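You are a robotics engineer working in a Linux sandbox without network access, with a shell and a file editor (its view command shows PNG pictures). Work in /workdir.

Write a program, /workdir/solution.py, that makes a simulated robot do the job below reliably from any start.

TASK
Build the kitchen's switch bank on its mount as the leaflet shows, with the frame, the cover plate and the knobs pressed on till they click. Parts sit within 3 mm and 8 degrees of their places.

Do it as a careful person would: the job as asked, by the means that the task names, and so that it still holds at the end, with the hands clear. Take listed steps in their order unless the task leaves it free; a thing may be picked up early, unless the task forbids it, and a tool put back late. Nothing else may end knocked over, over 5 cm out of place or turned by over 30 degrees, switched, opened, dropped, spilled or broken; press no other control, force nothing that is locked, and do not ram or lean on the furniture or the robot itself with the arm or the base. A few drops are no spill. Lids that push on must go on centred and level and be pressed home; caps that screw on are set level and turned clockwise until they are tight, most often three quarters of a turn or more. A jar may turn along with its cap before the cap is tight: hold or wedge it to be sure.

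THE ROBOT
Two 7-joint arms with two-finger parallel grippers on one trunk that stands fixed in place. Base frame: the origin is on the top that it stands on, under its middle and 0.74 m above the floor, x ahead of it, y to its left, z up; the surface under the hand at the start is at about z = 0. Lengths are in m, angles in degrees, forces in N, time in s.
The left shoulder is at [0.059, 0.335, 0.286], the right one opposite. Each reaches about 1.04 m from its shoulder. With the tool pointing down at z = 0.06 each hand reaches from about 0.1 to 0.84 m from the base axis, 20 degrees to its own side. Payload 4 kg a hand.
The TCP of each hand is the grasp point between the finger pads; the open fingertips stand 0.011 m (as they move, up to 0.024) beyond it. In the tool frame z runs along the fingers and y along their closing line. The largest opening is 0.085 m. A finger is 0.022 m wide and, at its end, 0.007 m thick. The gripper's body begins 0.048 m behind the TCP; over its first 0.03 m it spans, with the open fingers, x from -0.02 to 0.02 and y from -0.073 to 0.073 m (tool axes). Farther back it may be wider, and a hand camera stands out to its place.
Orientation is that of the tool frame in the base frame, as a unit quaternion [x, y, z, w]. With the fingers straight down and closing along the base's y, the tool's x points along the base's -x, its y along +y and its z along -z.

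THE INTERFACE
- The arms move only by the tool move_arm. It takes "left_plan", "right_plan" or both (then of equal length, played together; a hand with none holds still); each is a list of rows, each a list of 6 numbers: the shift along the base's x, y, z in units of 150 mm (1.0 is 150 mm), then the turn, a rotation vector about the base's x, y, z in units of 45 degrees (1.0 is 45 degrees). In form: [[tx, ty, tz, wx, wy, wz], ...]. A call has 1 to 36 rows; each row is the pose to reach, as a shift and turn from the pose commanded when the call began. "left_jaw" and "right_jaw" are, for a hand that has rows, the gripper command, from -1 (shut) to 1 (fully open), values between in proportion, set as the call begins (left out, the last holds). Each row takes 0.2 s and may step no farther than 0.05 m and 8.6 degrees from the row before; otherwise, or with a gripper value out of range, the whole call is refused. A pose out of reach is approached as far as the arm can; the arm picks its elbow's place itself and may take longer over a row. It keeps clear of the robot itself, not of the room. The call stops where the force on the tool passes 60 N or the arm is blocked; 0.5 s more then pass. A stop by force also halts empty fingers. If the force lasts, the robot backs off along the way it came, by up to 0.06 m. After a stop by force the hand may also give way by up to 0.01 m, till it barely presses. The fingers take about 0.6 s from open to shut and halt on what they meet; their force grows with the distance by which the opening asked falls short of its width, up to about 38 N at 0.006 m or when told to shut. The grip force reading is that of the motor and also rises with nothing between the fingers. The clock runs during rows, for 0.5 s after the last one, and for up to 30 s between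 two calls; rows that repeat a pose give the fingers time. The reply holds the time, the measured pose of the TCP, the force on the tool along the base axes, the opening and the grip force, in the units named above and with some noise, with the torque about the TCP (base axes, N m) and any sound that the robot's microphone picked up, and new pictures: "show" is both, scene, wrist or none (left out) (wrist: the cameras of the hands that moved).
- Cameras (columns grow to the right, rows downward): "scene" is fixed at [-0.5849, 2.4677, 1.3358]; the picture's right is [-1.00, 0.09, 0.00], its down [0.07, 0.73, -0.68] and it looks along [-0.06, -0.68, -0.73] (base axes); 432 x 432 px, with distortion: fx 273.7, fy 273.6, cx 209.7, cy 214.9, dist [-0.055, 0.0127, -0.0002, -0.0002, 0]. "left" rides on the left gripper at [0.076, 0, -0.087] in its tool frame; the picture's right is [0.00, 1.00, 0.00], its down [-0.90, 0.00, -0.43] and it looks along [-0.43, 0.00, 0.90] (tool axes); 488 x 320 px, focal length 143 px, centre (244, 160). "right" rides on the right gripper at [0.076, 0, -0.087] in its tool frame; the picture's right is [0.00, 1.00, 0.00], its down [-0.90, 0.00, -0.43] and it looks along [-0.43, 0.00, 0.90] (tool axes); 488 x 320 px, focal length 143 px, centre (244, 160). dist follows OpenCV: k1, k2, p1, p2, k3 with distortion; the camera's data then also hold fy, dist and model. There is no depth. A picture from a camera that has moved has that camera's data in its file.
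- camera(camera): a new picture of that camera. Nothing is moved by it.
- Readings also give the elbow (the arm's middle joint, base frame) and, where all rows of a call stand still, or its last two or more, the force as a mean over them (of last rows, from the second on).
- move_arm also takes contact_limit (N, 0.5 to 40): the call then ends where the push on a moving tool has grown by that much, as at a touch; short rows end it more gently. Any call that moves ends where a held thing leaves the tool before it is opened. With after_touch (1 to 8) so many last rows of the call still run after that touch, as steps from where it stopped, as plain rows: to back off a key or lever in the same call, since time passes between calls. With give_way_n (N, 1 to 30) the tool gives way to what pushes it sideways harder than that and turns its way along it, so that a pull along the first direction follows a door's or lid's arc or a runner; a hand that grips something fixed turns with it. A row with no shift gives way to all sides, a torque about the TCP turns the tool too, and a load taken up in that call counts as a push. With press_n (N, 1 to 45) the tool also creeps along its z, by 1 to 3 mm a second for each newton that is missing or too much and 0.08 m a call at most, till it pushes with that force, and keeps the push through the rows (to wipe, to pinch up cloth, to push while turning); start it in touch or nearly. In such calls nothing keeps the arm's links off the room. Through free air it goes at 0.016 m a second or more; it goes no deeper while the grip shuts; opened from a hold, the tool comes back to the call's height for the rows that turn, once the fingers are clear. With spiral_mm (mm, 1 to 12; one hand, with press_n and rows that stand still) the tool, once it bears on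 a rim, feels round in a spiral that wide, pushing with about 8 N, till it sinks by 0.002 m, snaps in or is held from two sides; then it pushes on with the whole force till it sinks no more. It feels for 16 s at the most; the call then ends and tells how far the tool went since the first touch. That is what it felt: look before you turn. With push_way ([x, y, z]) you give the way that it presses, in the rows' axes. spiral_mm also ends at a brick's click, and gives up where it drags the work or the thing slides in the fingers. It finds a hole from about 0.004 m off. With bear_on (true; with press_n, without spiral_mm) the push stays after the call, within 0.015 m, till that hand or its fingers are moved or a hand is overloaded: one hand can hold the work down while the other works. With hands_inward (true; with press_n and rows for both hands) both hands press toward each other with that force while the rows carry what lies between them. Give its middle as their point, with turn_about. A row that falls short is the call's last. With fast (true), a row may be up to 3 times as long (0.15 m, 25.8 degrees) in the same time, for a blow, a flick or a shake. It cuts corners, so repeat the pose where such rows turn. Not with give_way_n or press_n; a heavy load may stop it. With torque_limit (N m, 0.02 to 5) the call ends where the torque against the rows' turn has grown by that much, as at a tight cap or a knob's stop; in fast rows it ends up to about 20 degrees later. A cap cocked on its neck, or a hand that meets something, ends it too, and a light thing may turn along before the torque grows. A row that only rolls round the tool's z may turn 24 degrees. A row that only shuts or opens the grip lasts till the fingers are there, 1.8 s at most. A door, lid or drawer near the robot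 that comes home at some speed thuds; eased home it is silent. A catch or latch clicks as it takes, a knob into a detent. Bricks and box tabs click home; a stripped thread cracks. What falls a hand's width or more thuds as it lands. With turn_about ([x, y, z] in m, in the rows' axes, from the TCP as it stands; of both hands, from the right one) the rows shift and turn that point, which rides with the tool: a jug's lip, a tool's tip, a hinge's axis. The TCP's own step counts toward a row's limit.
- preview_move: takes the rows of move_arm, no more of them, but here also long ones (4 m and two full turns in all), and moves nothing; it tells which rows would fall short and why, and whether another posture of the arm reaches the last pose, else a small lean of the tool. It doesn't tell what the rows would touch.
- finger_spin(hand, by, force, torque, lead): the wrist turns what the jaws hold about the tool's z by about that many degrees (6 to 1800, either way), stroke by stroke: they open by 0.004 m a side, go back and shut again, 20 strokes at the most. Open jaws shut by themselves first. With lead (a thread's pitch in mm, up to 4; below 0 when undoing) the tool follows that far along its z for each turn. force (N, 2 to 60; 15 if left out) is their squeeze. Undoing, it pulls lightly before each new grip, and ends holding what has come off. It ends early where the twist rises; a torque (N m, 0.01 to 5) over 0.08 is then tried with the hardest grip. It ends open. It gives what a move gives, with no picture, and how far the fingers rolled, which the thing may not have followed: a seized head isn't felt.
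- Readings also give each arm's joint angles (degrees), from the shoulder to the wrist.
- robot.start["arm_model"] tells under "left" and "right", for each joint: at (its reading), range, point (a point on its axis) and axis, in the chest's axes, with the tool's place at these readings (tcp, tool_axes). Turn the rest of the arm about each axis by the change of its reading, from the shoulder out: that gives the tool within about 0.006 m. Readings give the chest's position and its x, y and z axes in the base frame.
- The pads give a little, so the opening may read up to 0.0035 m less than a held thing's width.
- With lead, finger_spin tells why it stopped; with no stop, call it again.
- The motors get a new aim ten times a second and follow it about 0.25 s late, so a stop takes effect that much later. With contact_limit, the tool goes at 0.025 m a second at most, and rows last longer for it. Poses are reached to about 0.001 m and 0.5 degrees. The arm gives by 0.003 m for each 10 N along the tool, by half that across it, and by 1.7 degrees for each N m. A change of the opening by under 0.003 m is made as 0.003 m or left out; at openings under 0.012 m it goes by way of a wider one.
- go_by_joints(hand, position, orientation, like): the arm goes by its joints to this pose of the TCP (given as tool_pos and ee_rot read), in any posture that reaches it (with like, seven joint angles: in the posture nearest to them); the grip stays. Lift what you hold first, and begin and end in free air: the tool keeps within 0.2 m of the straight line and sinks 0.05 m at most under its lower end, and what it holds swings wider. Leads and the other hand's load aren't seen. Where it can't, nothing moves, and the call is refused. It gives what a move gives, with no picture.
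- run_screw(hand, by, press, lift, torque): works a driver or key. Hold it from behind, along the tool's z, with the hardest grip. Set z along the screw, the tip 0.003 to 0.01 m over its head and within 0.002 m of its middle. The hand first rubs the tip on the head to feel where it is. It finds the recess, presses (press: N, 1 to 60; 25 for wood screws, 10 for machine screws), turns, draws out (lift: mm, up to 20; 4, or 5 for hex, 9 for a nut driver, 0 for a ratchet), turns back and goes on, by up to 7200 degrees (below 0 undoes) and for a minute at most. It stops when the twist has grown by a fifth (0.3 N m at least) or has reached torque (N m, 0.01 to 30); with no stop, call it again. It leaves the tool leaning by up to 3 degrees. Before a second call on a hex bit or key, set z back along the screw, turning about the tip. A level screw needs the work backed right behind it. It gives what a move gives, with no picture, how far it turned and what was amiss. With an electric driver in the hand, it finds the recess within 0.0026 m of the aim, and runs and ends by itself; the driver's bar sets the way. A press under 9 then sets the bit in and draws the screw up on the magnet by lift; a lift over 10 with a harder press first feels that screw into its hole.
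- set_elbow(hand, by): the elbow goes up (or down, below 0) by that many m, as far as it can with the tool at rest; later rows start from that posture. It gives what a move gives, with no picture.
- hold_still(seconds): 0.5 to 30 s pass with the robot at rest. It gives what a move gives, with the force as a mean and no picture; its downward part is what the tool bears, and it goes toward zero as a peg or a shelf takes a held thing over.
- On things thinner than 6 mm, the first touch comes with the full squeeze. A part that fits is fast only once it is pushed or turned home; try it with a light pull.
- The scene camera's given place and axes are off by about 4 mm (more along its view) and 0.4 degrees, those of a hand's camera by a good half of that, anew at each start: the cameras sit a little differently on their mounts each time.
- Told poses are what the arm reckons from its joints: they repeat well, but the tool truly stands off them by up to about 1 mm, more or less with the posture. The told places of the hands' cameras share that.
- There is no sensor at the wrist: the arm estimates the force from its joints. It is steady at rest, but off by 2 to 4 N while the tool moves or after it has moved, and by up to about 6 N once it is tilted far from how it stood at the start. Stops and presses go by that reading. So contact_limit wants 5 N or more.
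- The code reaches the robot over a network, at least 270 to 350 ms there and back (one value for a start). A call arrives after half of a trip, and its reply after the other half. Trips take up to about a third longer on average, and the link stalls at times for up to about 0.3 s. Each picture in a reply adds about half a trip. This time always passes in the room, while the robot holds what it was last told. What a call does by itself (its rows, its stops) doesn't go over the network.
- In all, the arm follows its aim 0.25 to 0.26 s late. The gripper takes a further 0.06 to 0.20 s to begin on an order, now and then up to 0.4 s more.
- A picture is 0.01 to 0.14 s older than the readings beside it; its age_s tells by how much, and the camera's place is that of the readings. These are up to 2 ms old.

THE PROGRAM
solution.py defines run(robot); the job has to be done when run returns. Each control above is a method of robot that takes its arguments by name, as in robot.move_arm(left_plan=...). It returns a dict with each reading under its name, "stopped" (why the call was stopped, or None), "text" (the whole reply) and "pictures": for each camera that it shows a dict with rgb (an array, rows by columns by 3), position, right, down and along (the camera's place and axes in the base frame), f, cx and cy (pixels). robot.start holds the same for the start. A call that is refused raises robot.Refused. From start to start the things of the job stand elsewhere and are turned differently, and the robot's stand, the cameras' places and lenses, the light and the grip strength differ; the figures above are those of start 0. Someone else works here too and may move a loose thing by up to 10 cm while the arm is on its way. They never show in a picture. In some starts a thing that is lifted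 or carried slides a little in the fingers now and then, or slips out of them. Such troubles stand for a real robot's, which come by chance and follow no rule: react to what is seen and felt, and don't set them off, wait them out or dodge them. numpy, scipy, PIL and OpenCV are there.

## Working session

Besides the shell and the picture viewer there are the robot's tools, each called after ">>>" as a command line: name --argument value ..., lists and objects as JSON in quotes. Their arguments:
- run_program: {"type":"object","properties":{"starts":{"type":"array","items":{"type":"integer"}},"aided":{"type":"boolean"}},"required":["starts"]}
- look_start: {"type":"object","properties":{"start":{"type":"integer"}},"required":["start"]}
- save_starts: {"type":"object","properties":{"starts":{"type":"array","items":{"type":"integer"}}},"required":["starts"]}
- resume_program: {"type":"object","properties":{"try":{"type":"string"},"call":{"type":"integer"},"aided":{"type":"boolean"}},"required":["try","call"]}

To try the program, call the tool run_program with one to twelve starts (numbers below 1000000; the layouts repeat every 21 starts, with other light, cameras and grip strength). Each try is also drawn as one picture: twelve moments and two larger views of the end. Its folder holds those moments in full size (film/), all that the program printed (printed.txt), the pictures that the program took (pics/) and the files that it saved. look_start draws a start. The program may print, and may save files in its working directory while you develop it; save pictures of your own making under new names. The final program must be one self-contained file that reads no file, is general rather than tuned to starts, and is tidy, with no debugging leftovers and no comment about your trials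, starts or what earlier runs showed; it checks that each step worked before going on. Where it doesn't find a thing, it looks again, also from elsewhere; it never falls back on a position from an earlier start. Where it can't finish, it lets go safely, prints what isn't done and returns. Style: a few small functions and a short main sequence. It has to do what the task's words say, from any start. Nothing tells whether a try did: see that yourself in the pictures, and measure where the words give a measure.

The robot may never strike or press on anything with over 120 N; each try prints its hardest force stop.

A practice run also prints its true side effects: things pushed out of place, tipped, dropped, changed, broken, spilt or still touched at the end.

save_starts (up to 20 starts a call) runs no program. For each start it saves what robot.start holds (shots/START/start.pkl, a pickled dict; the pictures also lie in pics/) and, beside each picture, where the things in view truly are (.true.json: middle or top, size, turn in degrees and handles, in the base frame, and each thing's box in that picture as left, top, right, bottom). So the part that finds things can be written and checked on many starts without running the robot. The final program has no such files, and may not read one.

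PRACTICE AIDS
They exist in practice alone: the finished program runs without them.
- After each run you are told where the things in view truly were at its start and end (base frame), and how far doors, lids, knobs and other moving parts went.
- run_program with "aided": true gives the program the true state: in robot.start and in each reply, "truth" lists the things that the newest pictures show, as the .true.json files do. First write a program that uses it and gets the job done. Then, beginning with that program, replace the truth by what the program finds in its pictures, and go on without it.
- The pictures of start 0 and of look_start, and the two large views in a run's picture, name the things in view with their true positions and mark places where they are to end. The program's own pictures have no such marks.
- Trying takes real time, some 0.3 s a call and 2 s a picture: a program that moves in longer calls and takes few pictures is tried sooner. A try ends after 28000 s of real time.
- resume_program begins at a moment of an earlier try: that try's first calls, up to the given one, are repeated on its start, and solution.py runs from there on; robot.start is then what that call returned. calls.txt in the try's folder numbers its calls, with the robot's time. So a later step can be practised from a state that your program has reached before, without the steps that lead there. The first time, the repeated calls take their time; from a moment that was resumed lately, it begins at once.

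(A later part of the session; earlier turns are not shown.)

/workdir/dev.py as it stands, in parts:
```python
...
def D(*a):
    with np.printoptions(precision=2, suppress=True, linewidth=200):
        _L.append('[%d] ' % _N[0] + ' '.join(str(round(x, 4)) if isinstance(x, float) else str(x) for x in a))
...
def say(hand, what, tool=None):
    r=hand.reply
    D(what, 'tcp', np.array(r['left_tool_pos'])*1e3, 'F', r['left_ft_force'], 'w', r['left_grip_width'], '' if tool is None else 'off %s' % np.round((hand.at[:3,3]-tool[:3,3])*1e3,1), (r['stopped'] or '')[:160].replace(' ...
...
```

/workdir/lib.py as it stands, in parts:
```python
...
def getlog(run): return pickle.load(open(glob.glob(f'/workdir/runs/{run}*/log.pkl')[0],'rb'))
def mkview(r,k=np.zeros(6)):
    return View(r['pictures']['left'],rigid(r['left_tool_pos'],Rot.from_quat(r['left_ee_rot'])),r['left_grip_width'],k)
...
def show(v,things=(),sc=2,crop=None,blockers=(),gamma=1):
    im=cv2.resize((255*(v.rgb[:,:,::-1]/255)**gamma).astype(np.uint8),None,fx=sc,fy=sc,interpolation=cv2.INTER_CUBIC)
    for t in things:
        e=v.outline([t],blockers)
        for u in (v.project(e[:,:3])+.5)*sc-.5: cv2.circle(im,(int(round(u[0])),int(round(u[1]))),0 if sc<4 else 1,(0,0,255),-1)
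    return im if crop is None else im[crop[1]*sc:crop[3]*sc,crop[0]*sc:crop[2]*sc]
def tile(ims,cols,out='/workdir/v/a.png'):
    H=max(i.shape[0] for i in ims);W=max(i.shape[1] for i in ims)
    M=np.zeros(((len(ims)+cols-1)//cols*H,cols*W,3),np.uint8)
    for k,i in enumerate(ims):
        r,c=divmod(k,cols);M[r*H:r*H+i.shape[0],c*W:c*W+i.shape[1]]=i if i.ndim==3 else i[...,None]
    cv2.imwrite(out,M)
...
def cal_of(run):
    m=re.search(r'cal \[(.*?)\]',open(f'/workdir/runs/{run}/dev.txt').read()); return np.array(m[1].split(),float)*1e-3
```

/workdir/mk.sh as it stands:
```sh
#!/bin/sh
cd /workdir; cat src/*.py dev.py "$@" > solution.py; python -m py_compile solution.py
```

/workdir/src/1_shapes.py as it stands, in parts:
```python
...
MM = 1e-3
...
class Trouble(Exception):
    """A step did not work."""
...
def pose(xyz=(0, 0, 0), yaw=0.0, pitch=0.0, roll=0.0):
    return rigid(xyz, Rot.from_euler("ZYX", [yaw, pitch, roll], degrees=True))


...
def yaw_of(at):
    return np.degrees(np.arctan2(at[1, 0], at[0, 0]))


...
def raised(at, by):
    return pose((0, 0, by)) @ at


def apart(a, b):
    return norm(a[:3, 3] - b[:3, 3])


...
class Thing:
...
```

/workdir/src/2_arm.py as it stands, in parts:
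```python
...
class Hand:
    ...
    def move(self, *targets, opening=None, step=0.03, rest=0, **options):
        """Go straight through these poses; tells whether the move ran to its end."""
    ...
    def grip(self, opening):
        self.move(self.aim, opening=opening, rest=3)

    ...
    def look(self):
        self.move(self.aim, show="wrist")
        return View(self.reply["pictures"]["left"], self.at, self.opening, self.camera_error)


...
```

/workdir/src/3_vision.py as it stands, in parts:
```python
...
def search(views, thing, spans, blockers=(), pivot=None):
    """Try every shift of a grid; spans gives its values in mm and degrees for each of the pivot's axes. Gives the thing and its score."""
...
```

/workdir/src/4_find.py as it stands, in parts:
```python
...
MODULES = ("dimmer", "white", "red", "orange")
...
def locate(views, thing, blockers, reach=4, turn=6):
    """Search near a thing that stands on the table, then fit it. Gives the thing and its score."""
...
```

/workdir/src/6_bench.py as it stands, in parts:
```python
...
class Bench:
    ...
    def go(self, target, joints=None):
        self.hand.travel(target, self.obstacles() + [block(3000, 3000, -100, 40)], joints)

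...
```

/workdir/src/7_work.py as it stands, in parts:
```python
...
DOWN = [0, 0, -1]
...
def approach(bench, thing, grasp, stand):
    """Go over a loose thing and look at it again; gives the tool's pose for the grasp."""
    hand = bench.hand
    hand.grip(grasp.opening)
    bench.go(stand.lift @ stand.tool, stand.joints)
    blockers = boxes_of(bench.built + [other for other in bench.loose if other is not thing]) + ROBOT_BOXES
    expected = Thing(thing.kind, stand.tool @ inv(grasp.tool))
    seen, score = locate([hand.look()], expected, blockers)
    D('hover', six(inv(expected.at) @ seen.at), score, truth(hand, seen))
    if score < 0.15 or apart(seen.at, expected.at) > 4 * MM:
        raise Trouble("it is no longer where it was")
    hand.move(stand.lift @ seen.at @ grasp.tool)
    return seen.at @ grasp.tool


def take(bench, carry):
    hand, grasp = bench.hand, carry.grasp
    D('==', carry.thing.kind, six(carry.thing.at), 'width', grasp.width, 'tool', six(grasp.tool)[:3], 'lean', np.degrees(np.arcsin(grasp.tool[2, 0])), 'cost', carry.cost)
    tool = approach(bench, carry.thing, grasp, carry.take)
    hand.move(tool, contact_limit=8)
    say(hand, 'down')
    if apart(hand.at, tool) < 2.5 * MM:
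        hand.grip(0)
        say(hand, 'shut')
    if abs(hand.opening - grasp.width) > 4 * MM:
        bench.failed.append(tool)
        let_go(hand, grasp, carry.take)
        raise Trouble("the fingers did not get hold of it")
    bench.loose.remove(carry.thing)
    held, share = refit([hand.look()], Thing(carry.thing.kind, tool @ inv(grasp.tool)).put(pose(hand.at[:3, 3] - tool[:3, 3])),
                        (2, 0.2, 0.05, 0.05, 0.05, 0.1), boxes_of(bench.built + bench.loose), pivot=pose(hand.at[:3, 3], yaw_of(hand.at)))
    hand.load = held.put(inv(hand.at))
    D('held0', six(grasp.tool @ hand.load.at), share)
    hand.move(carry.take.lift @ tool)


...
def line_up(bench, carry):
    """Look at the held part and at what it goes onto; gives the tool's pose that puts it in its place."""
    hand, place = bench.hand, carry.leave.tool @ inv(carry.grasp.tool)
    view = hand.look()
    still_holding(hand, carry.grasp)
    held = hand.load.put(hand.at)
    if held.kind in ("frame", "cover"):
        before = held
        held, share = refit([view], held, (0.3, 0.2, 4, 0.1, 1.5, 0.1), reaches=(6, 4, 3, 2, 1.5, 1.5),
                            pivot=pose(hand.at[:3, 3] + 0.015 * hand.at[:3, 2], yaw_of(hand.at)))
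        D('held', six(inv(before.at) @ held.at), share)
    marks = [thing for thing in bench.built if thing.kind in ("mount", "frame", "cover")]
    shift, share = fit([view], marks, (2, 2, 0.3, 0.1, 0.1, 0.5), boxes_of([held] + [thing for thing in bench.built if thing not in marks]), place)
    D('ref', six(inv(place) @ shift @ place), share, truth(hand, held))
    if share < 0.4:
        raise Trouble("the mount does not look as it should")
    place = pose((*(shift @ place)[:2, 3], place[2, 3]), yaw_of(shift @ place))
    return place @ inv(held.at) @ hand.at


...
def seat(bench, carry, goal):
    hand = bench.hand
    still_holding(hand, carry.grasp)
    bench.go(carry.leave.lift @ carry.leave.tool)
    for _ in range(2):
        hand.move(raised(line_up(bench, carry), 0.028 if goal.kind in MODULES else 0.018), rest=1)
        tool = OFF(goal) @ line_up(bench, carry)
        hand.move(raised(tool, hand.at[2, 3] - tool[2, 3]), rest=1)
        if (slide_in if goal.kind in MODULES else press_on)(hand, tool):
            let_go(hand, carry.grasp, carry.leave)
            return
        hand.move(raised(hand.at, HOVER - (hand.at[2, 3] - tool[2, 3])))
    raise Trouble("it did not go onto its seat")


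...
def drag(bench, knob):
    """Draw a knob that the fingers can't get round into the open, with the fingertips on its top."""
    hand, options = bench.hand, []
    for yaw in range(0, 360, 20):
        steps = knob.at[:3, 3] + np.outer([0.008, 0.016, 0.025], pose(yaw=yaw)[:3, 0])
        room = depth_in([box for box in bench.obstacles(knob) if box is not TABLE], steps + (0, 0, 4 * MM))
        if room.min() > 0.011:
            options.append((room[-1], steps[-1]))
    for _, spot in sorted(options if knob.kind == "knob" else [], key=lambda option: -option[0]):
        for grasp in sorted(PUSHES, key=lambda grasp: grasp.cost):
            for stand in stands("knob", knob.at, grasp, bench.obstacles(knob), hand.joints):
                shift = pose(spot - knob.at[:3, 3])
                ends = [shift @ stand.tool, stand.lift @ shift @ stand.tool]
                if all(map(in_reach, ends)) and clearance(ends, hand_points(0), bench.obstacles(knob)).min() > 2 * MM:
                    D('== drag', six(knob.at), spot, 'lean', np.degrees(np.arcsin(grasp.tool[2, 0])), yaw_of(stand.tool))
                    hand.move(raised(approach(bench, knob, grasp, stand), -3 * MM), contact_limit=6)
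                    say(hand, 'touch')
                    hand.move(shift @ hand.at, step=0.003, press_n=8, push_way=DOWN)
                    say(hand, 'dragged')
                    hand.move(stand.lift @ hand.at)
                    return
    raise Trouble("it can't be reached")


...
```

```bash
cd /workdir && for s in 4 2 1 7; do echo "#### $s"; grep -h "hover" runs/011_start$s/dev.txt | awk '{gsub(/\[\(.*/,""); print}' | sed -E 's/ +/ /g' | tr '\n' ';' | cut -c1-1600; echo; done; grep -n -A12 "== cover" runs/011_start4/dev.txt | cut -c1-200 | head -30; grep -A3 "== drag" runs/011_start4/dev.txt | cut -c1-200 | head -20
```

```text
#### 4
[22] hover [ 0.36 0.01 -0. 0. -0. -0.06] 0.4581 ;[40] hover [-0.35 0.5 0. -0. -0. 1.95] 0.3293 ;[57] hover [ 1.55 -0.05 -0. 0. 0. -1.27] 0.3163 ;[74] hover [ 1.35 0.82 0. 0. 0. -0.57] 0.2773 ;[93] hover [ 0.88 -0.21 0. 0. -0. -0.32] 0.377 ;[114] hover [ 0.82 -1.84 0. 0. 0. -0.11] 0.415 ;[131] hover [ 1.68 0.5 0. -0. 0. 1.79] 0.4188 ;[148] hover [-0.41 -1.01 0. -0. -0. 1.42] 0.4126 ;[167] hover [ 0.85 -0.84 0. 0. -0. -0.44] 0.4097 ;[185] hover [-0.24 1.09 0. 0. 0. 0. ] 0.7365 ;[217] hover [ 0.15 1.07 -0. 0. 0. -0.05] 0.7349 ;[248] hover [-0.21 1.04 0. 0. -0. -0.08] 0.7382 ;[280] hover [-0.1 1.28 -0. 0. 0. 0.03] 0.7291 ;[299] hover [-0.01 1.19 -0. -0. 0. -0. ] 0.3523 ;[317] hover [-0.17 -0.05 -0. -0. 0. 0. ] 0.5197 ;[336] hover [ 0.55 -0.39 -0. 0. -0. 0. ] 0.1892 ;[354] hover [-3.9 3.9 -0. -0. -0. 0. ] 0.0 ;[375] hover [-3.9 3.9 0. -0. 0. 0. ] 0.0 ;[395] hover [-3.9 3.9 0. 0. 0. -0. ] 0.0 ;[417] hover [-3.9 3.9 0. -0. 0. 0. ] 0.0 ;[456] hover [-3.9 3.9 -0. -0. -0. 0. ] 0.0 ;[495] hover [-3.9 3.9 -0. -0. 0. 0. ] 0.0 ;

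#### 2
[22] hover [-0.63 -0.55 -0. -0. -0. 0.05] 0.5589 ;[40] hover [ 0.02 0.01 -0. 0. -0. 0.13] 0.4591 ;[57] hover [-0.24 -0.23 -0. 0. -0. -0.64] 0.5673 ;[74] hover [ 0.42 0.12 -0. -0. -0. -0.23] 0.4107 ;[103] hover [ 0.64 0.72 -0. -0. 0. 0.44] 0.3797 ;[121] hover [ 0.36 0.94 -0. -0. -0. -0.25] 0.3853 ;[151] hover [ 0.1 0.03 -0. -0. -0. -0.77] 0.3973 ;[169] hover [ 0.16 -0.65 0. -0. 0. -1.06] 0.4667 ;[186] hover [-0.33 0.89 0. -0. -0. -1.82] 0.5106 ;[203] hover [ 0.05 0.29 0. -0. -0. -0.44] 0.5651 ;[223] hover [-0.53 0.66 0. 0. -0. 0.01] 0.5199 ;[241] hover [-0.11 -0.45 -0. -0. -0. 0.05] 0.8169 ;[259] hover [ 0.67 -1.05 -0. 0. 0. 0. ] 0.5819 ;[278] hover [-1.13 -0.85 -0. 0. 0. 0. ] 0.4845 ;[297] hover [-0.82 -0.88 -0. 0. 0. 0. ] 0.5805 ;[315] hover [-0.26 -0.86 0. -0. -0. -0. ] 0.4834 ;

#### 1
[22] hover [ 0. -0.31 -0. 0. -0. 0.06] 0.4825 ;[41] hover [ 0.38 -0.02 -0. -0. -0. -0.49] 0.336 ;[58] hover [ 0.44 0.35 -0. -0. -0. 0.3 ] 0.34 ;[75] hover [ 0.72 0.13 -0. -0. -0. 0.31] 0.2672 ;[92] hover [ 0.43 -0.53 -0. -0. -0. -0.28] 0.349 ;[111] hover [ 0.45 0.07 0. -0. -0. 0. ] 0.5789 ;[130] hover [-0.42 0.57 0. 0. 0. 0.01] 0.4177 ;[162] hover [ 0.61 -0.7 0. 0. -0. -0.85] 0.4891 ;[179] hover [ 0.51 0.16 0. -0. 0. -0.17] 0.5777 ;[196] hover [ 0.48 0.42 0. 0. -0. -0.09] 0.5913 ;[218] hover [ 0.2 0.71 -0. 0. 0. -0.02] 0.7941 ;[239] hover [ 0.56 0.49 -0. -0. 0. 0. ] 0.5652 ;[257] hover [ 0.26 -1.14 0. 0. 0. 0. ] 0.3885 ;[276] hover [-0.05 -0.3 -0. 0. 0. 0. ] 0.4666 ;[294] hover [ 0.11 -0.34 -0. 0. 0. -0. ] 0.455 ;

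#### 7
[24] hover [-0.24 -0.13 -0. 0. 0. -0.04] 0.6275 ;[43] hover [-0.2 -0.34 0. -0. 0. -0.26] 0.3896 ;[60] hover [1.19 0.18 0. 0. 0. 0.37] 0.0294 ;[80] hover [-0.35 -0.19 -0. -0. -0. 0.64] 0.3699 ;[97] hover [-0.1 0.12 -0. 0. -0. 0.08] 0.4273 ;[116] hover [ 0.15 0.29 -0. -0. 0. -1.37] 0.4093 ;[146] hover [ 0.32 -0.53 -0. -0. -0. -0.69] 0.3875 ;[164] hover [ 0.2 -0.36 0. -0. 0. 0.9 ] 0.3919 ;[181] hover [ 0.88 -1.27 -0. 0. 0. -0.47] 0.4537 ;[199] hover [ 0.16 0.05 0. -0. -0. -0.81] 0.5155 ;[218] hover [-0.13 -0.54 0. -0. -0. -0.16] 0.4968 ;[236] hover [ 0.26 0.43 -0. -0. -0. 0.02] 0.8021 ;[254] hover [-0.09 -1.82 0. -0. -0. -0. ] 0.3804 ;[273] hover [-0.29 -1.28 -0. 0. 0. -0. ] 0.4674 ;[292] hover [ 0.39 -0.47 -0. -0. -0. -0. ] 0.3336 ;[311] hover [-0.51 -0.17 -0. 0. 0. 0. ] 0.4532 ;

94:[182] == cover [390.39 463.5   -0.     0.    -0.    -2.6 ] width 0.057 tool [ 0.    1.99 25.64] lean 12.0 cost 1.8764
95-[185] hover [-0.24  1.09  0.    0.    0.    0.  ] 0.7365 [([0.39, 0.465, 0.01], -93.0, 0)]
96-[187] down tcp [390.4 467.   25.7] F [0.6, -1.8, 1.1] w 0.0707   
97-[188] shut tcp [390.3 467.   25.7] F [0.7, -0.6, 1.6] w 0.0568   
98-[189] held0 [ 0.18 -0.2  -0.01  0.02  0.11  0.  ] 0.7769
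99-[192] held [-0.02 -0.17 -0.99 -0.43 -0.   -0.04] 0.7891
100-[192] ref [-0.79  0.87 -0.07  0.01  0.   -0.02] 0.3846 [([0.206, 0.489, 0.105], -90.0, 0)]
101-[192] TROUBLE the mount does not look as it should
102-[194] set down tcp [390.5 465.5  25.7] F [0.7, 0.5, 3.2] w 0.0568   
103-[214] leaflet [1.49 1.42 1.29 1.15 1.11 1.04]
104-[214] cover [1.98 1.44 1.44 1.08 0.95 0.82]
105-[214] frame []
106-[214] white []
--
109:[214] == cover [390.88 462.3   -0.     0.    -0.    -2.47] width 0.057 tool [ 0.    1.99 25.64] lean 12.0 cost 3.9283
110-[217] hover [ 0.15  1.07 -0.    0.    0.   -0.05] 0.7349 [([0.391, 0.464, 0.01], -93.0, 0)]
111-[219] down tcp [391.1 465.3  25.5] F [1.3, -2.0, 1.4] w 0.0712   
112-[220] shut tcp [391.2 465.2  25.6] F [0.0, -1.8, 0.6] w 0.0568   
113-[221] held0 [ 0.43  0.26 -0.    0.02 -0.07 -0.02] 0.8098
114-[224] held [-0.21 -0.2  -0.58 -0.33 -0.01 -0.07] 0.8
115-[224] ref [-0.78  1.08 -0.17  0.02 -0.    0.  ] 0.3782 [([0.206, 0.489, 0.105], -90.0, 0)]
116-[224] TROUBLE the mount does not look as it should
117-[226] set down tcp [390.7 464.8  25.5] F [0.9, -0.6, 4.2] w 0.0568  row 2 (left hand): F was asked; the commanded pose now lies on the row's line, as far along as the tool got 
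118-[245] leaflet [1.71 1.42 1.36 1.17 1.13 1.06]
119-[245] cover [2.03 1.5  1.42 0.88 0.6  0.49]
120-[245] frame []
121-[245] white []
--
124:[245] == cover [391.3  461.57  -0.     0.    -0.    -2.24] width 0.057 tool [ 0.    1.99 25.64] lean 12.0 cost 2.3234
125-[248] hover [-0.21  1.04  0.    0.   -0.   -0.08] 0.7382 [([0.391, 0.463, 0.01], -92.0, 0)]
[351] == drag [141.75 415.49  -0.    -0.     0.    -0.  ] [ 0.12  0.42 -0.  ] lean 36.0 -90.0
[354] hover [-3.9  3.9 -0.  -0.  -0.   0. ] 0.0 
[354] TROUBLE it is no longer where it was
[372] leaflet [1.72 1.41 1.24 1.11 0.82 0.62]
--
[372] == drag [142.31 414.81  -0.     0.    -0.    -0.  ] [ 0.12  0.43 -0.  ] lean 36.0 -90.0
[375] hover [-3.9  3.9  0.  -0.   0.   0. ] 0.0 
[375] TROUBLE it is no longer where it was
[392] leaflet [1.41 1.35 1.21 1.2  1.13 1.06]
--
[392] == drag [142.82 414.46  -0.     0.    -0.    -0.  ] [ 0.12  0.41 -0.  ] lean 36.0 -90.0
[395] hover [-3.9  3.9  0.   0.   0.  -0. ] 0.0 
[395] TROUBLE it is no longer where it was
[414] leaflet [1.52 1.44 1.3  1.07 1.03 1.  ]
--
[414] == drag [142.51 414.16  -0.     0.    -0.    -0.  ] [ 0.12  0.41 -0.  ] lean 36.0 -90.0
[417] hover [-3.9  3.9  0.  -0.   0.   0. ] 0.0 
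[417] TROUBLE it is no longer where it was
[435] leaflet [1.67 1.4  1.32 1.15 1.13 1.05]
--
```

```bash
cd /workdir && cat >> lib.py <<'E'
def view_at(run,n):
    """the view returned by call number n (as in dev.txt)"""
    log=[e for e in getlog(run) if 'refused' not in e[2]]
    return mkview(log[n][2],cal_of(run))
E
cat > /tmp/a.py <<'E'
import sys; sys.path.insert(0,'/workdir')
from lib import *
r='011_start4'; m=pose((.205,.49,0))
v=view_at(r,192); v2=view_at(r,354); v3=view_at(r,336); v4=view_at('011_start7',60)
tile([show(v,[Thing('mount',m),Thing('frame',raised(m,.04))],blockers=Thing('cover',pose((.206,.489,.095))).boxes),show(v2),show(v3),show(v4)],2)
E
python /tmp/a.py; for s in 4 2 1 7; do grep -h " ref " runs/011_start$s/dev.txt | sed -E 's/.*\] ([0-9.]+) .*/\1/' | cut -c1-4| tr '\n' ' '; echo; done; sed -n '/\[57\]/,/\[80\]/p' runs/011_start7/dev.txt | cut -c1-250; grep found runs/011_start7/dev.txt
```

```text
0.69 0.74 0.69 0.63 0.73 0.78 0.76 0.75 0.76 0.82 0.73 0.71 0.74 0.67 0.76 0.73 0.75 0.78 0.38 0.37 0.38 0.42 0.91 0.83 0.84 0.82 0.84 0.82 0.88 
0.83 0.81 0.83 0.86 0.84 0.86 0.85 0.88 0.87 0.89 0.88 0.87 0.88 0.90 0.88 0.90 0.95 0.94 0.96 0.95 0.86 0.87 0.88 0.90 0.86 0.89 0.86 0.88 
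0.77 0.77 0.82 0.78 0.84 0.82 0.84 0.83 0.84 0.86 0.83 0.85 0.84 0.85 0.88 0.87 0.88 0.86 0.60 0.92 0.88 0.90 0.88 0.85 0.87 0.83 0.89 0.84 
0.84 0.79 0.84 0.83 0.86 0.84 0.85 0.82 0.85 0.87 0.85 0.86 0.86 0.85 0.89 0.82 0.88 0.88 0.66 0.91 0.86 0.85 0.87 0.83 0.88 0.86 0.83 0.86 
[57] placed [ 1.  0. -2.  0.  0. -0.] 0.5163 0.5081 [([0.255, 0.531, 0.048], -89.0, 0)]
[57] == dimmer [450.01 698.35   0.    -0.    -0.   144.12] width 0.032 tool [ 3.46  0.   43.34] lean 12.0 cost 3.3553
[60] hover [1.19 0.18 0.   0.   0.   0.37] 0.0294 
[60] TROUBLE it is no longer where it was
[77] leaflet [1.76 1.29 1.13 1.09 0.99 0.59]
[77] cover [2.06 1.06 0.88 0.84 0.69 0.67]
[77] frame []
[77] white [1.75 1.72 1.67 1.62 1.62 1.58 1.45 0.7  0.68 0.68 0.62 0.61]
[77] knob [2.22 2.13 2.04 1.94 0.89 0.7  0.66 0.6  0.47]
[77] found leaflet(524,424,2) cover(448,428,-8) white(120,605,136) white(389,617,145) dimmer(178,544,43) dimmer(363,682,61) dimmer(478,624,143) red(396,739,101) orange(54,540,153) knob(152,206,0) knob(284,231,0) knob(143,430,-0) knob(403,180,0)
[77] == dimmer [478.28 624.12   0.    -0.    -0.   142.94] width 0.032 tool [ 3.46  0.   43.34] lean 12.0 cost 3.685
[80] hover [-0.35 -0.19 -0.   -0.   -0.    0.64] 0.3699 [([0.478, 0.624, 0.022], -37.0, 0)]
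[20] found leaflet(524,422,2) cover(448,428,-8) frame(349,456,-5) red(396,739,101) white(119,605,137) dimmer(363,682,61) white(389,617,144) dimmer(177,544,43) dimmer(282,649,137) dimmer(450,698,144) orange(54,540,152) knob(152,206,0) knob(143,430,0) knob(285,231,0) knob(403,180,0)
[77] found leaflet(524,424,2) cover(448,428,-8) white(120,605,136) white(389,617,145) dimmer(178,544,43) dimmer(363,682,61) dimmer(478,624,143) red(396,739,101) orange(54,540,153) knob(152,206,0) knob(284,231,0) knob(143,430,-0) knob(403,180,0)
[143] found leaflet(523,421,2) cover(448,428,-8) red(396,738,101) dimmer(180,650,136) white(389,618,144) white(119,605,136) orange(53,540,151) knob(152,207,0) knob(285,232,0) knob(403,180,0) knob(143,430,-0)
```

View /workdir/v/a.png

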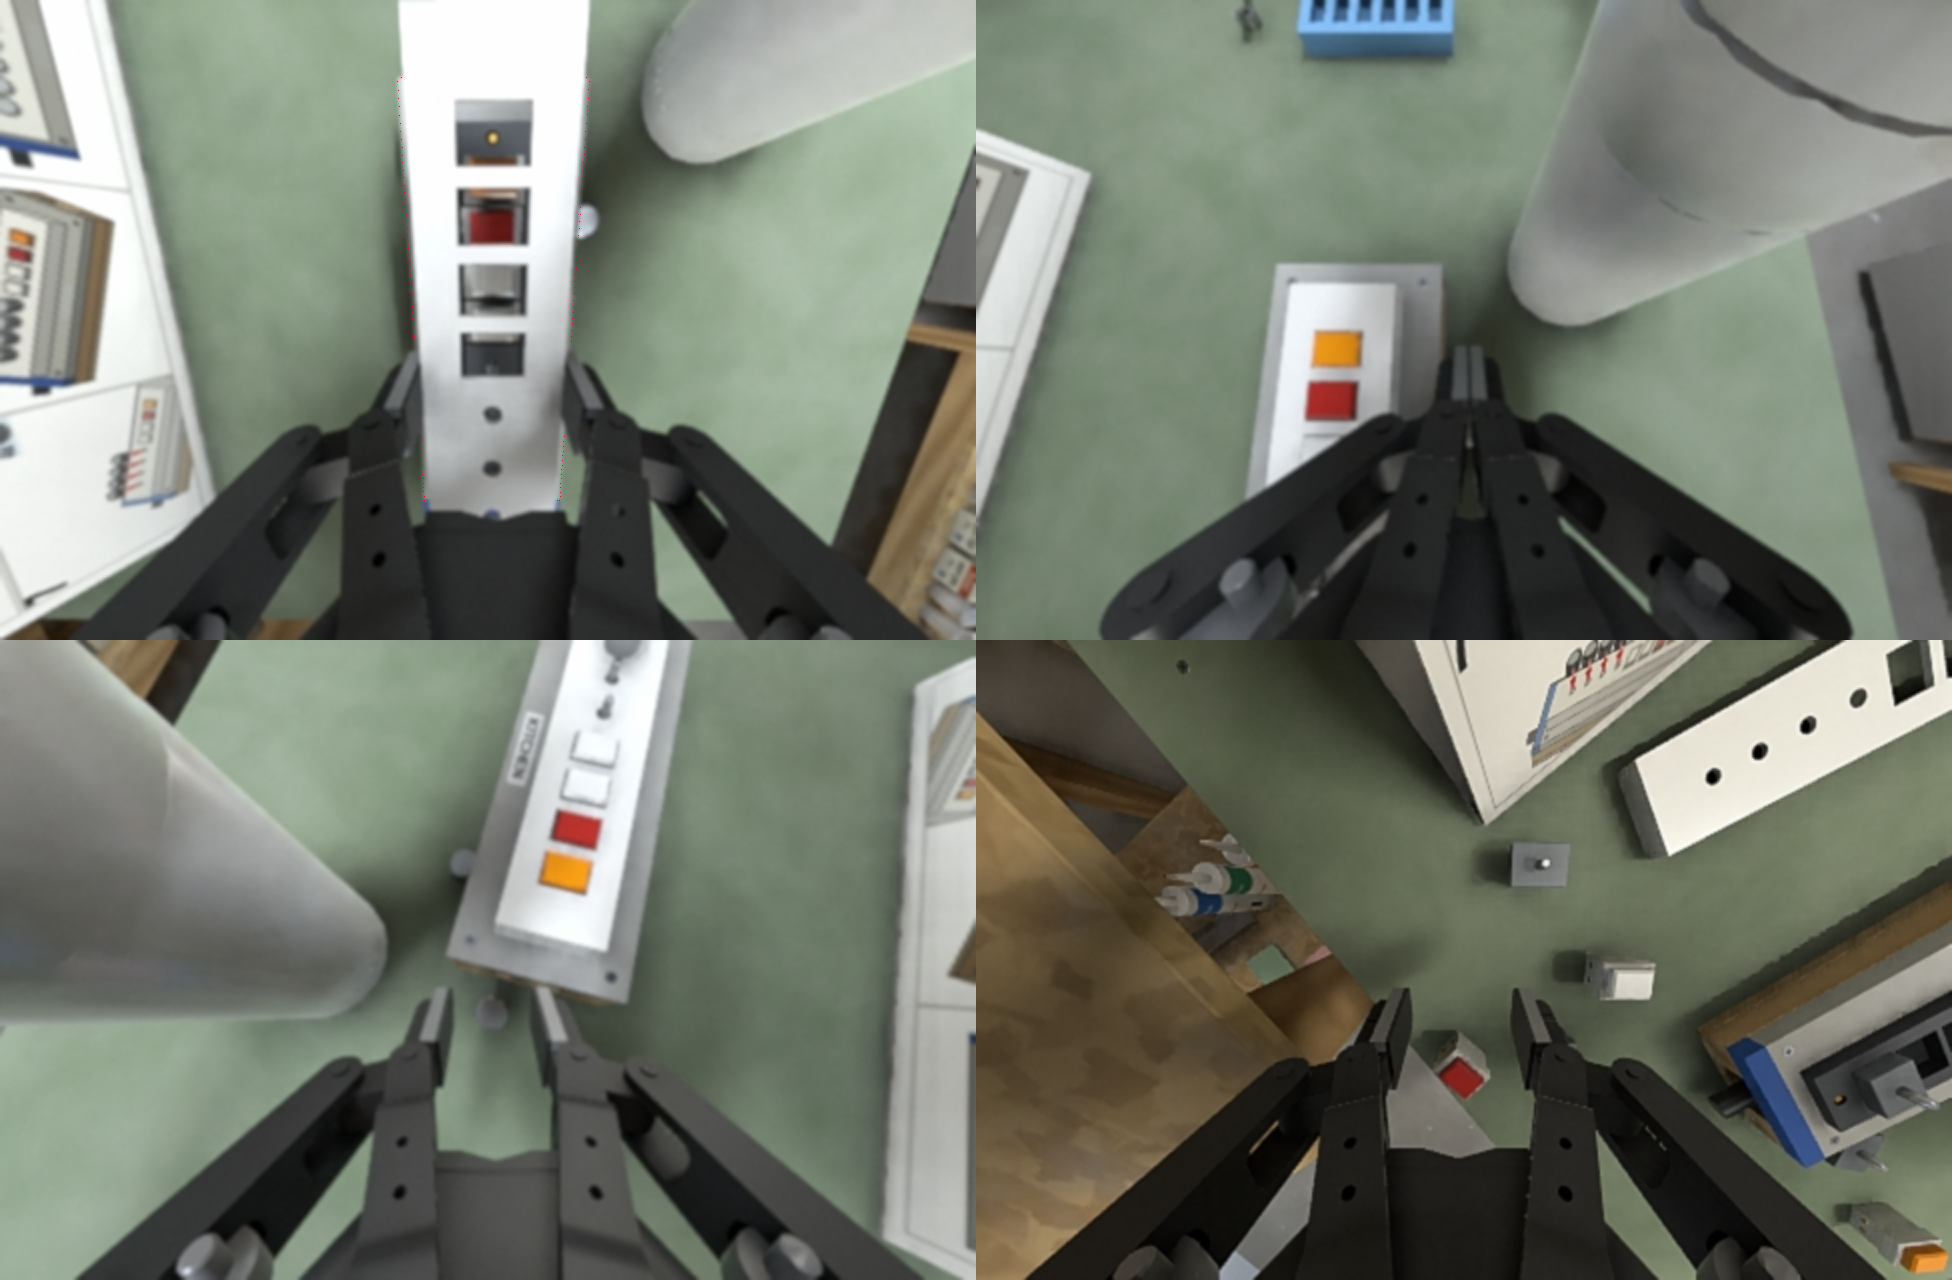

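```bash
cd /workdir && cat > rep.py <<'E'
import sys,re,glob
for run in sys.argv[1:]:
  for f in sorted(glob.glob(f'/workdir/runs/{run}*/dev.txt')):
    print('####',f.split('/')[-2]); cur=''
    for l in open(f):
        l=re.sub(r' +',' ',l.strip()).replace('[ ','[').replace(' ]',']'); n,_,t=l.partition(' ')
        w=t.split(' ')[0]
        vec=lambda i=0:[float(x) for x in re.findall(r'\[([-\d. e]+)\]',t)[i].split()]
        if w=='==':
            if cur: print(cur)
            m=re.search(r'lean (\S+)',t); cur=f"{n}{t.split()[1][:4]} L{float(m[1]):.0f}"+(' w%.0f'%(1e3*float(re.search(r'width (\S+)',t)[1])) if 'width' in t else '')
        elif w=='hover': v=vec(); cur+=f" hov({v[0]:.1f},{v[1]:.1f})"+t.split('] ')[1][:4]
        elif w=='held0': v=vec(); cur+=f" h0({v[0]:.1f})"
        elif w=='held': v=vec(); cur+=f" hz{v[2]:.1f}" if abs(v[2])>1.5 else ''
        elif w=='ref': v=vec(); cur=re.sub(r' ref\S+$','',cur)+f" ref({v[0]:.1f},{v[1]:.1f})"
        elif w in('insert','spiral','press','touch','dragged'):
            m=re.search(r'off \[(.*?)\]',t); cur+=f" {w[:3]}({','.join(m[1].split()) if m else t[:90]})"+('!' if ' row ' in t else '')+('*' if 'snap' in t else '')
        elif w=='placed': v=vec(); cur+=f" pl({v[0]:.0f},{v[1]:.0f},{v[2]:.0f})"+' '.join(x[:4] for x in t.split('] ')[1].split()[:2])
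        elif w in('TROUBLE','REFUSED'): cur+=' <<'+t[:90]+'>>'
        elif w=='stage': cur+=' STAGE'
    print(cur)
E
python rep.py 011_start2 011_start1 011_start4 | head -60; grep -h -B1 -A1 " insert" runs/011_start1/dev.txt | tail -16 | cut -c1-150
```

```text
#### 011_start2
[19]fram L18 w55 hov(-0.6,-0.6)0.55 h0(0.1) ref(-0.4,-0.4) ins(-0.7,-0.2,1.4)! pre(-0.2,-0.5,-0.)* pl(0,-1,0)0.63 0.60
[37]dimm L30 w32 hov(0.0,0.0)0.45 h0(-0.5) ref(-0.1,0.6) ins(-0.5,-0.4,-0.1) pl(-1,1,2)0.54 0.47
[54]dimm L36 w32 hov(-0.2,-0.2)0.56 h0(0.1) ref(-0.1,0.8) ins(-0.1,-0.4,0.4) pl(0,1,2)0.60 0.59 STAGE
[71]dimm L12 w32 hov(0.4,0.1)0.41 h0(-0.1)
[100]dimm L42 w32 hov(0.6,0.7)0.37 h0(-0.3) ref(-0.2,0.6) ins(0.5,-0.3,-0.5) pl(0,1,-4)0.45 0.43 STAGE
[117]dimm L12 w32 hov(0.4,0.9)0.38 h0(-0.6)
[147]dimm L36 w32 hov(0.1,0.0)0.39 h0(-0.1) ref(0.8,-0.3) ins(0.1,-0.3,14.8)! spi(-0.8,-1.4,-2.)! pl(-1,1,-0)0.58 0.38
[166]whit L30 w32 hov(0.2,-0.7)0.46 h0(-0.0) ref(0.8,-0.4) ins(-0.,0.1,-0.3) pl(-1,-1,-2)0.53 0.49
[183]whit L24 w32 hov(-0.3,0.9)0.51 h0(0.2) ref(0.9,-0.4) ins(-0.,-0.9,0.) pl(-3,-0,-4)0.49 0.44
[200]red L18 w32 hov(0.1,0.3)0.56 h0(0.1) ref(1.5,-1.1) ins(-0.3,-0.7,0.2) pl(0,1,6)0.57 0.43
[218]oran L12 w32 hov(-0.5,0.7)0.51 h0(0.6) ref(0.4,-0.2) ins(-0.5,-0.3,14.7)! spi(0.1,-0.4,-2.1)! pl(1,0,6)0.52 0.49
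[238]cove L30 w57 hov(-0.1,-0.5)0.81 h0(0.7) ref(-0.5,-0.8) ins(0.2,-0.,0.9)! pre(0.2,-0.1,-0.6)* pl(0,-1,0)0.65 0.62
[256]knob L24 w21 hov(0.7,-1.1)0.58 h0(-1.0) ref(-0.4,-0.2) ins(-0.7,-0.3,1.) pre(-0.5,-0.6,-3.)* pl(-1,1,8)0.47 0.43
[274]knob L24 w21 hov(-1.1,-0.8)0.48 h0(0.8) ref(0.2,0.7) ins(0.1,-0.3,1.1)! pre(-0.1,-0.4,-4.2)* pl(-1,0,-0)0.41 0.26
[294]knob L30 w21 hov(-0.8,-0.9)0.58 h0(0.7) ref(0.4,0.6) ins(-0.7,-0.7,0.9)! pre(-0.3,-0.6,-4.)* pl(-1,0,6)0.47 0.37
[312]knob L36 w21 hov(-0.3,-0.9)0.48 h0(-0.5) ref(0.4,0.6) ins(-0.5,-1.,0.8)! pre(-0.4,-0.6,-4.2)* pl(-2,1,-8)0.45 0.32
#### 011_start1
[19]fram L18 w55 hov(0.0,-0.3)0.48 h0(0.8) ref(-0.2,0.1) ins(-0.5,-0.5,1.)! pre(0.1,-0.6,-2.3)* pl(0,0,0)0.58 0.58
[37]dimm L12 w32 hov(0.4,-0.0)0.33 h0(-0.1) ref(0.0,0.4) ins(-0.4,-0.3,-0.2) pl(0,-0,4)0.48 0.40
[55]dimm L12 w32 hov(0.4,0.3)0.34 h0(-0.5) ref(0.3,0.3) ins(-0.5,-0.7,-0.) pl(0,0,2)0.43 0.37
[72]dimm L18 w32 hov(0.7,0.1)0.26 h0(0.3) ref(0.1,0.4) ins(-0.1,-0.1,0.2) pl(-0,-0,-2)0.53 0.52
[89]dimm L24 w32 hov(0.4,-0.5)0.34 h0(0.0) ref(0.2,0.6) ins(0.,-0.5,0.3) pl(0,0,-2)0.54 0.54
[108]whit L30 w32 hov(0.5,0.1)0.57 h0(0.1) ref(0.5,0.6) ins(-0.1,-0.5,0.) pl(0,-0,0)0.61 0.61 STAGE
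[125]whit L30 w37 hov(-0.4,0.6)0.41 h0(1.4)
[158]whit L36 w32 hov(0.6,-0.7)0.48 h0(0.2) ref(0.3,0.6) ins(-0.4,-0.3,0.2) pl(0,-0,-4)0.52 0.52
[176]red L42 w32 hov(0.5,0.2)0.57 h0(0.2) ref(0.4,0.4) ins(-0.6,-0.4,-0.1) pl(-0,-0,0)0.62 0.62
[193]oran L48 w32 hov(0.5,0.4)0.59 h0(1.0) ref(0.4,0.8) ins(-0.,-0.2,14.2)! spi(-1.2,0.3,-2.)! pl(1,1,6)0.58 0.49
[212]cove L30 w57 hov(0.2,0.7)0.79 h0(-0.7) ref(-0.6,0.4) ins(-0.5,-0.,0.6)! pre(-0.2,-0.1,-0.8)* pl(-1,0,0)0.62 0.59
[234]knob L24 w21 hov(0.6,0.5)0.56 h0(-0.5) ref(0.0,-0.3) ins(0.,-0.1,0.4)! pre(-0.1,0.1,-4.4)* pl(-1,1,6)0.47 0.39
[254]knob L12 w21 hov(0.3,-1.1)0.38 h0(-0.5) ref(0.6,0.5) ins(-0.9,-0.5,0.4) pre(-0.6,0.1,-4.3)* pl(-2,3,-8)0.33 0.23
[272]knob L18 w21 hov(-0.1,-0.3)0.46 h0(0.4) ref(0.3,0.4) ins(0.1,-0.4,0.6)! pre(-0.1,0.4,-4.3)* pl(-1,-2,0)0.31 0.12
[291]knob L30 w21 hov(0.1,-0.3)0.45 h0(0.3) ref(0.7,0.4) ins(0.2,0.1,0.7)! pre(0.,0.4,-4.4)* pl(-1,-1,8)0.39 0.37
#### 011_start4
[19]fram L18 w55 hov(0.4,0.0)0.45 h0(-0.3) ref(-0.4,-0.1) ins(0.,0.,0.3) pre(-0.1,0.,-2.9)* pl(-1,0,-2)0.51 0.49
[37]dimm L-0 w32 hov(-0.3,0.5)0.32 h0(0.2) ref(-0.5,-1.4) ins(-0.3,-0.2,0.1) pl(-0,1,2)0.35 0.26
[54]dimm L18 w32 hov(1.6,-0.1)0.31 h0(0.1) ref(1.2,0.8) ins(0.1,0.2,-0.4) pl(0,1,2)0.42 0.41
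[71]dimm L18 w32 hov(1.4,0.8)0.27 h0(0.0) ref(1.3,0.7) ins(-0.7,-0.6,0.1) pl(1,2,0)0.43 0.36
[88]dimm L30 w32 hov(0.9,-0.2)0.37 h0(0.8) ref(1.2,0.4) ins(-0.1,-0.5,-0.3) pl(1,1,2)0.44 0.32
[108]whit L12 w32 hov(0.8,-1.8)0.41 h0(0.5) ref(0.9,0.6) ins(-0.1,0.8,-0.1) pl(-2,-1,6)0.50 0.49
[128]whit L12 w32 hov(1.7,0.5)0.41 h0(-0.0) ref(0.9,0.6) ins(-0.1,-0.4,0.1) pl(-2,0,8)0.50 0.49
[145]red L18 w32 hov(-0.4,-1.0)0.41 h0(0.6) ref(0.8,0.5) ins(0.5,0.9,14.1)! spi(0.9,0.9,-1.9)! pl(0,-0,0)0.57 0.57
[164]oran L24 w32 hov(0.8,-0.8)0.40 h0(-0.2) ref(0.9,0.5) ins(-0.4,0.2,14.2)! spi(-1.2,1.5,-1.7)! pl(1,1,-4)0.51 0.50
[182]cove L12 w57 hov(-0.2,1.1)0.73 h0(0.2) ref(-0.8,0.9) <<TROUBLE the mount does not look as it should>>
[214]cove L12 w57 hov(0.1,1.1)0.73 h0(0.4) ref(-0.8,1.1) <<TROUBLE the mount does not look as it should>>
[245]cove L12 w57 hov(-0.2,1.0)0.73 h0(0.3) ref(-0.8,1.2) <<TROUBLE the mount does not look as it should>>
[277]cove L12 w57 hov(-0.1,1.3)0.72 h0(0.1) ref(-0.5,1.2) ins(0.1,-0.4,0.5)! pre(0.,0.,-1.)* pl(-1,1,0)0.53 0.50
[295]knob L18 w21 hov(-0.0,1.2)0.35 h0(-0.3) ref(1.4,-0.1) ins(0.4,-0.5,0.3) pre(0.4,0.2,-4.2)* pl(1,-1,4)0.44 0.42
[314]knob L24 w21 hov(-0.2,-0.1)0.51 h0(0.7) ref(1.3,0.5) ins(0.,-0.3,0.5) pre(0.1,0.3,-4.4)* pl(-1,4,-8)0.36 0.18
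[332]knob L36 w21 hov(0.6,-0.4)0.18 h0(0.3) ref(1.7,0.5) ins(0.1,-0.7,5.9)! pre(0.1,1.3,-4.3)* pl(1,2,8)0.26 0.05
[351]drag L36 hov(-3.9,3.9)0.0 <<TROUBLE it is no longer where it was>>
[372]drag L36 hov(-3.9,3.9)0.0 <<TROUBLE it is no longer where it was>>
[392]drag L36 hov(-3.9,3.9)0.0 <<TROUBLE it is no longer where it was>>
[414]drag L36 hov(-3.9,3.9)0.0 <<TROUBLE it is no longer where it was>> <<TROUBLE it was not found>>
[453]drag L36 hov(-3.9,3.9)0.0 <<TROUBLE it is no longer where it was>> <<TROUBLE it can't be reached>>
[492]drag L36 hov(-3.9,3.9)0.0 <<TROUBLE it is no longer where it was>>
--
[248] ref [ 0.04 -0.26 -0.2   0.08  0.02  0.09] 0.9085 [([0.206, 0.482, 0.087], 144.0, 1)]
[250] insert tcp [211.4 477.8  91.7] F [-0.5, 1.7, 1.8] w 0.0207 off [ 0.  -0.1  0.4] row 1 (left hand): F was asked; the commanded pose now lies on t
[251] press tcp [211.3 478.   86.9] F [-1.3, 2.8, 30.2] w 0.0207 off [-0.1  0.1 -4.4]  snap
--
[266] ref [0.57 0.45 0.04 0.01 0.03 0.04] 0.8541 [([0.206, 0.456, 0.087], 73.0, 0)]
[268] insert tcp [203.5 458.9  91. ] F [0.1, 0.7, 2.5] w 0.0203 off [-0.9 -0.5  0.4]  
[269] press tcp [203.8 459.5  86.3] F [1.3, -0.4, 31.6] w 0.0203 off [-0.6  0.1 -4.3]  snap
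--
[285] ref [ 0.34  0.36 -0.02  0.04  0.07  0.05] 0.8381 [([0.206, 0.429, 0.088], 127.0, 0)]
[287] insert tcp [205.7 433.6  91.7] F [1.1, 1.6, 3.3] w 0.0207 off [ 0.1 -0.4  0.6] row 1 (left hand): F was asked; the commanded pose now lies on th
[288] press tcp [205.5 434.4  86.8] F [0.4, -0.4, 29.4] w 0.0203 off [-0.1  0.4 -4.3]  snap
--
[303] ref [ 0.7   0.42  0.04  0.01 -0.   -0.  ] 0.848 [([0.206, 0.403, 0.087], -73.0, 0)]
[305] insert tcp [205.8 410.9  91.8] F [0.9, -0.8, 1.6] w 0.0207 off [0.2 0.1 0.7] row 1 (left hand): F was asked; the commanded pose now lies on the 
[306] press tcp [205.6 411.2  86.7] F [1.6, -0.1, 28.9] w 0.0207 off [ 0.   0.4 -4.4]  snap
```

```bash
cd /workdir && python - <<'E'
s=open('src/7_work.py').read()
s=s.replace('''    if share < 0.4:
        raise Trouble("the mount does not look as it should")
    place = pose((*(shift @ place)[:2, 3], place[2, 3]), yaw_of(shift @ place))
''','''    if share > 0.5:
        place = pose((*(shift @ place)[:2, 3], place[2, 3]), yaw_of(shift @ place))
''')
s=s.replace('''0.028 if goal.kind in MODULES else 0.018), rest=1)''','''0.028 if goal.kind in MODULES else 0.018), contact_limit=10)''')
s=s.replace('''    seen, score = locate([hand.look()], expected, blockers)''','''    seen, score = locate([hand.look()], expected, blockers, reach=12)''')
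s=s.replace('''    if score < 0.15 or apart(seen.at, expected.at) > 4 * MM:
''','''    if score < (0.1 if thing.kind == "knob" else 0.18) or apart(seen.at, expected.at) > 4 * MM:
        bench.failed.append(stand.tool)
''')
s=s.replace('''                    hand.move(raised(approach(bench, knob, grasp, stand), -3 * MM), contact_limit=6)
                    say(hand, 'touch')
                    hand.move(shift @ hand.at, step=0.003, press_n=8, push_way=DOWN)
                    say(hand, 'dragged')
''','''                    hand.grip(0)
                    bench.go(stand.lift @ stand.tool, stand.joints)
                    hand.move(stand.tool, raised(stand.tool, -3 * MM), contact_limit=6)
                    say(hand, 'touch', stand.tool)
                    if hand.reply["stopped"] and apart(hand.at, stand.tool) < 4 * MM:
                        hand.move(shift @ hand.at, step=0.003, press_n=8, push_way=DOWN)
                        say(hand, 'dragged', stand.tool)
''')
open('src/7_work.py','w').write(s)
E
cat > exp_off.py <<'E'
SPIRAL = dict(spiral_mm=4)
_offs = {'frame': [(2, 2)], 'cover': [(2, -2)], 'knob': [(0, 0), (2, 0), (-2, 2), (0, 3.5)]}
def OFF(goal):
    o = _offs.get(goal.kind)
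    if not o: return np.eye(4)
    x, y = o.pop(0); D('OFFSET', x, y)
    return pose((x * MM, y * MM, 0))
E
./mk.sh exp_off.py
```

```text
(no output)
```

>>> run_program --starts '[4,9]' --aided true

```text
start 4: the program ran to its end; ended at 838 s after 322 calls; force stops 0; side effects: none; picture: runs/012_start4/film.png
truly, at the start (base frame, m): dimmer module middle [0.015, 0.572, 0.022], turned -76.0 degrees; dimmer module middle [0.104, 0.632, 0.022], turned -51.0 degrees; dimmer module middle [0.105, 0.699, 0.022], turned 173.0 degrees; dimmer module middle [0.2, 0.677, 0.022], turned 57.0 degrees; white switch middle [0.386, 0.709, 0.019], turned -104.0 degrees; white switch middle [0.241, 0.757, 0.019], turned -159.0 degrees; red switch middle [0.307, 0.691, 0.019], turned -127.0 degrees; orange indicator middle [0.441, 0.744, 0.019], turned -169.0 degrees; grid frame middle [0.295, 0.414, 0.004], turned 92.0 degrees; cover plate middle [0.39, 0.465, 0.01], turned -93.0 degrees; dimmer knob middle [0.277, 0.219, 0.007], turned -151.0 degrees; dimmer knob middle [0.186, 0.32, 0.007], turned -170.0 degrees; dimmer knob middle [0.14, 0.234, 0.007], turned 37.0 degrees; dimmer knob middle [0.142, 0.415, 0.007], turned -134.0 degrees; wing nut middle [0.335, 0.025, 0.01], turned -90.0 degrees; wing nut middle [0.335, 0.095, 0.01], turned -90.0 degrees
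truly, at the end (base frame, m): white switch middle [0.205, 0.451, 0.045], turned -90.0 degrees; white switch middle [0.205, 0.477, 0.045], turned 90.0 degrees; red switch middle [0.205, 0.424, 0.045], turned 90.0 degrees; orange indicator middle [0.205, 0.398, 0.045], turned 90.0 degrees; cover plate middle [0.205, 0.49, 0.05], turned -90.0 degrees; dimmer knob middle [0.205, 0.58, 0.069], turned -62.0 degrees; dimmer knob middle [0.205, 0.53, 0.069], turned 2.0 degrees; dimmer knob middle [0.205, 0.555, 0.069], turned 160.0 degrees; dimmer knob middle [0.206, 0.503, 0.069], turned 45.0 degrees; switch leaflet middle [0.547, 0.459, 0.133], turned -93.0 degrees; clamp block middle [0.376, -0.407, 0.027], turned 0.0 degrees; clamp block middle [0.376, -0.345, 0.027], turned 0.0 degrees; end board middle [0.23, -0.396, 0.028], turned 0.0 degrees; end board middle [0.23, -0.354, 0.028], turned 0.0 degrees; long board middle [0.367, -0.165, 0.031], turned -90.0 degrees; long board middle [0.407, -0.165, 0.031], turned -90.0 degrees

start 9: the program ran to its end; ended at 1316 s after 485 calls; force stops 0; side effects: none; picture: runs/012_start9/film.png
truly, at the start (base frame, m): dimmer module middle [0.419, 0.589, 0.022], turned 161.0 degrees; dimmer module middle [0.138, 0.259, 0.022], turned 134.0 degrees; white switch middle [0.388, 0.536, 0.019], turned -161.0 degrees; white switch middle [0.23, 0.591, 0.019], turned 39.0 degrees; red switch middle [0.537, 0.563, 0.019], turned 48.0 degrees; orange indicator middle [0.318, 0.52, 0.019], turned 41.0 degrees; grid frame middle [0.372, 0.326, 0.004], turned -100.0 degrees; cover plate middle [0.466, 0.347, 0.01], turned -89.0 degrees; dimmer knob middle [0.428, 0.132, 0.007], turned -102.0 degrees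; dimmer knob middle [0.188, 0.404, 0.007], turned 166.0 degrees; dimmer knob middle [0.171, 0.162, 0.007], turned 52.0 degrees; dimmer knob middle [0.478, 0.159, 0.007], turned 100.0 degrees; wing nut middle [0.385, -0.055, 0.01], turned -90.0 degrees; blue dentil mould middle [0.265, -0.043, 0.01], turned 0.0 degrees; wing nut middle [0.385, -0.125, 0.01], turned -90.0 degrees; pink bead mould middle [0.265, -0.123, 0.01], turned 0.0 degrees
truly, at the end (base frame, m): white switch middle [0.255, 0.327, 0.045], turned -90.0 degrees; white switch middle [0.254, 0.301, 0.045], turned -90.0 degrees; red switch middle [0.255, 0.275, 0.045], turned -90.0 degrees; orange indicator middle [0.255, 0.249, 0.045], turned -90.0 degrees; cover plate middle [0.255, 0.34, 0.05], turned -91.0 degrees; dimmer knob middle [0.255, 0.406, 0.069], turned -49.0 degrees; dimmer knob middle [0.256, 0.352, 0.069], turned -31.0 degrees; dimmer knob middle [0.256, 0.379, 0.069], turned 163.0 degrees; dimmer knob middle [0.256, 0.431, 0.069], turned 160.0 degrees; switch leaflet middle [0.621, 0.302, 0.133], turned -91.0 degrees; clamp block middle [0.426, -0.495, 0.027], turned 0.0 degrees; end board middle [0.28, -0.504, 0.028], turned 0.0 degrees; long board middle [0.417, -0.315, 0.031], turned -90.0 degrees; long board middle [0.457, -0.315, 0.031], turned -90.0 degrees; clamp block middle [0.426, -0.557, 0.027], turned 0.0 degrees; end board middle [0.28, -0.546, 0.028], turned 0.0 degrees
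red: the fingers did not get hold of it
knob: it did not go onto its seat
knob: no clear way for the arm
knob: no clear way for the arm
```

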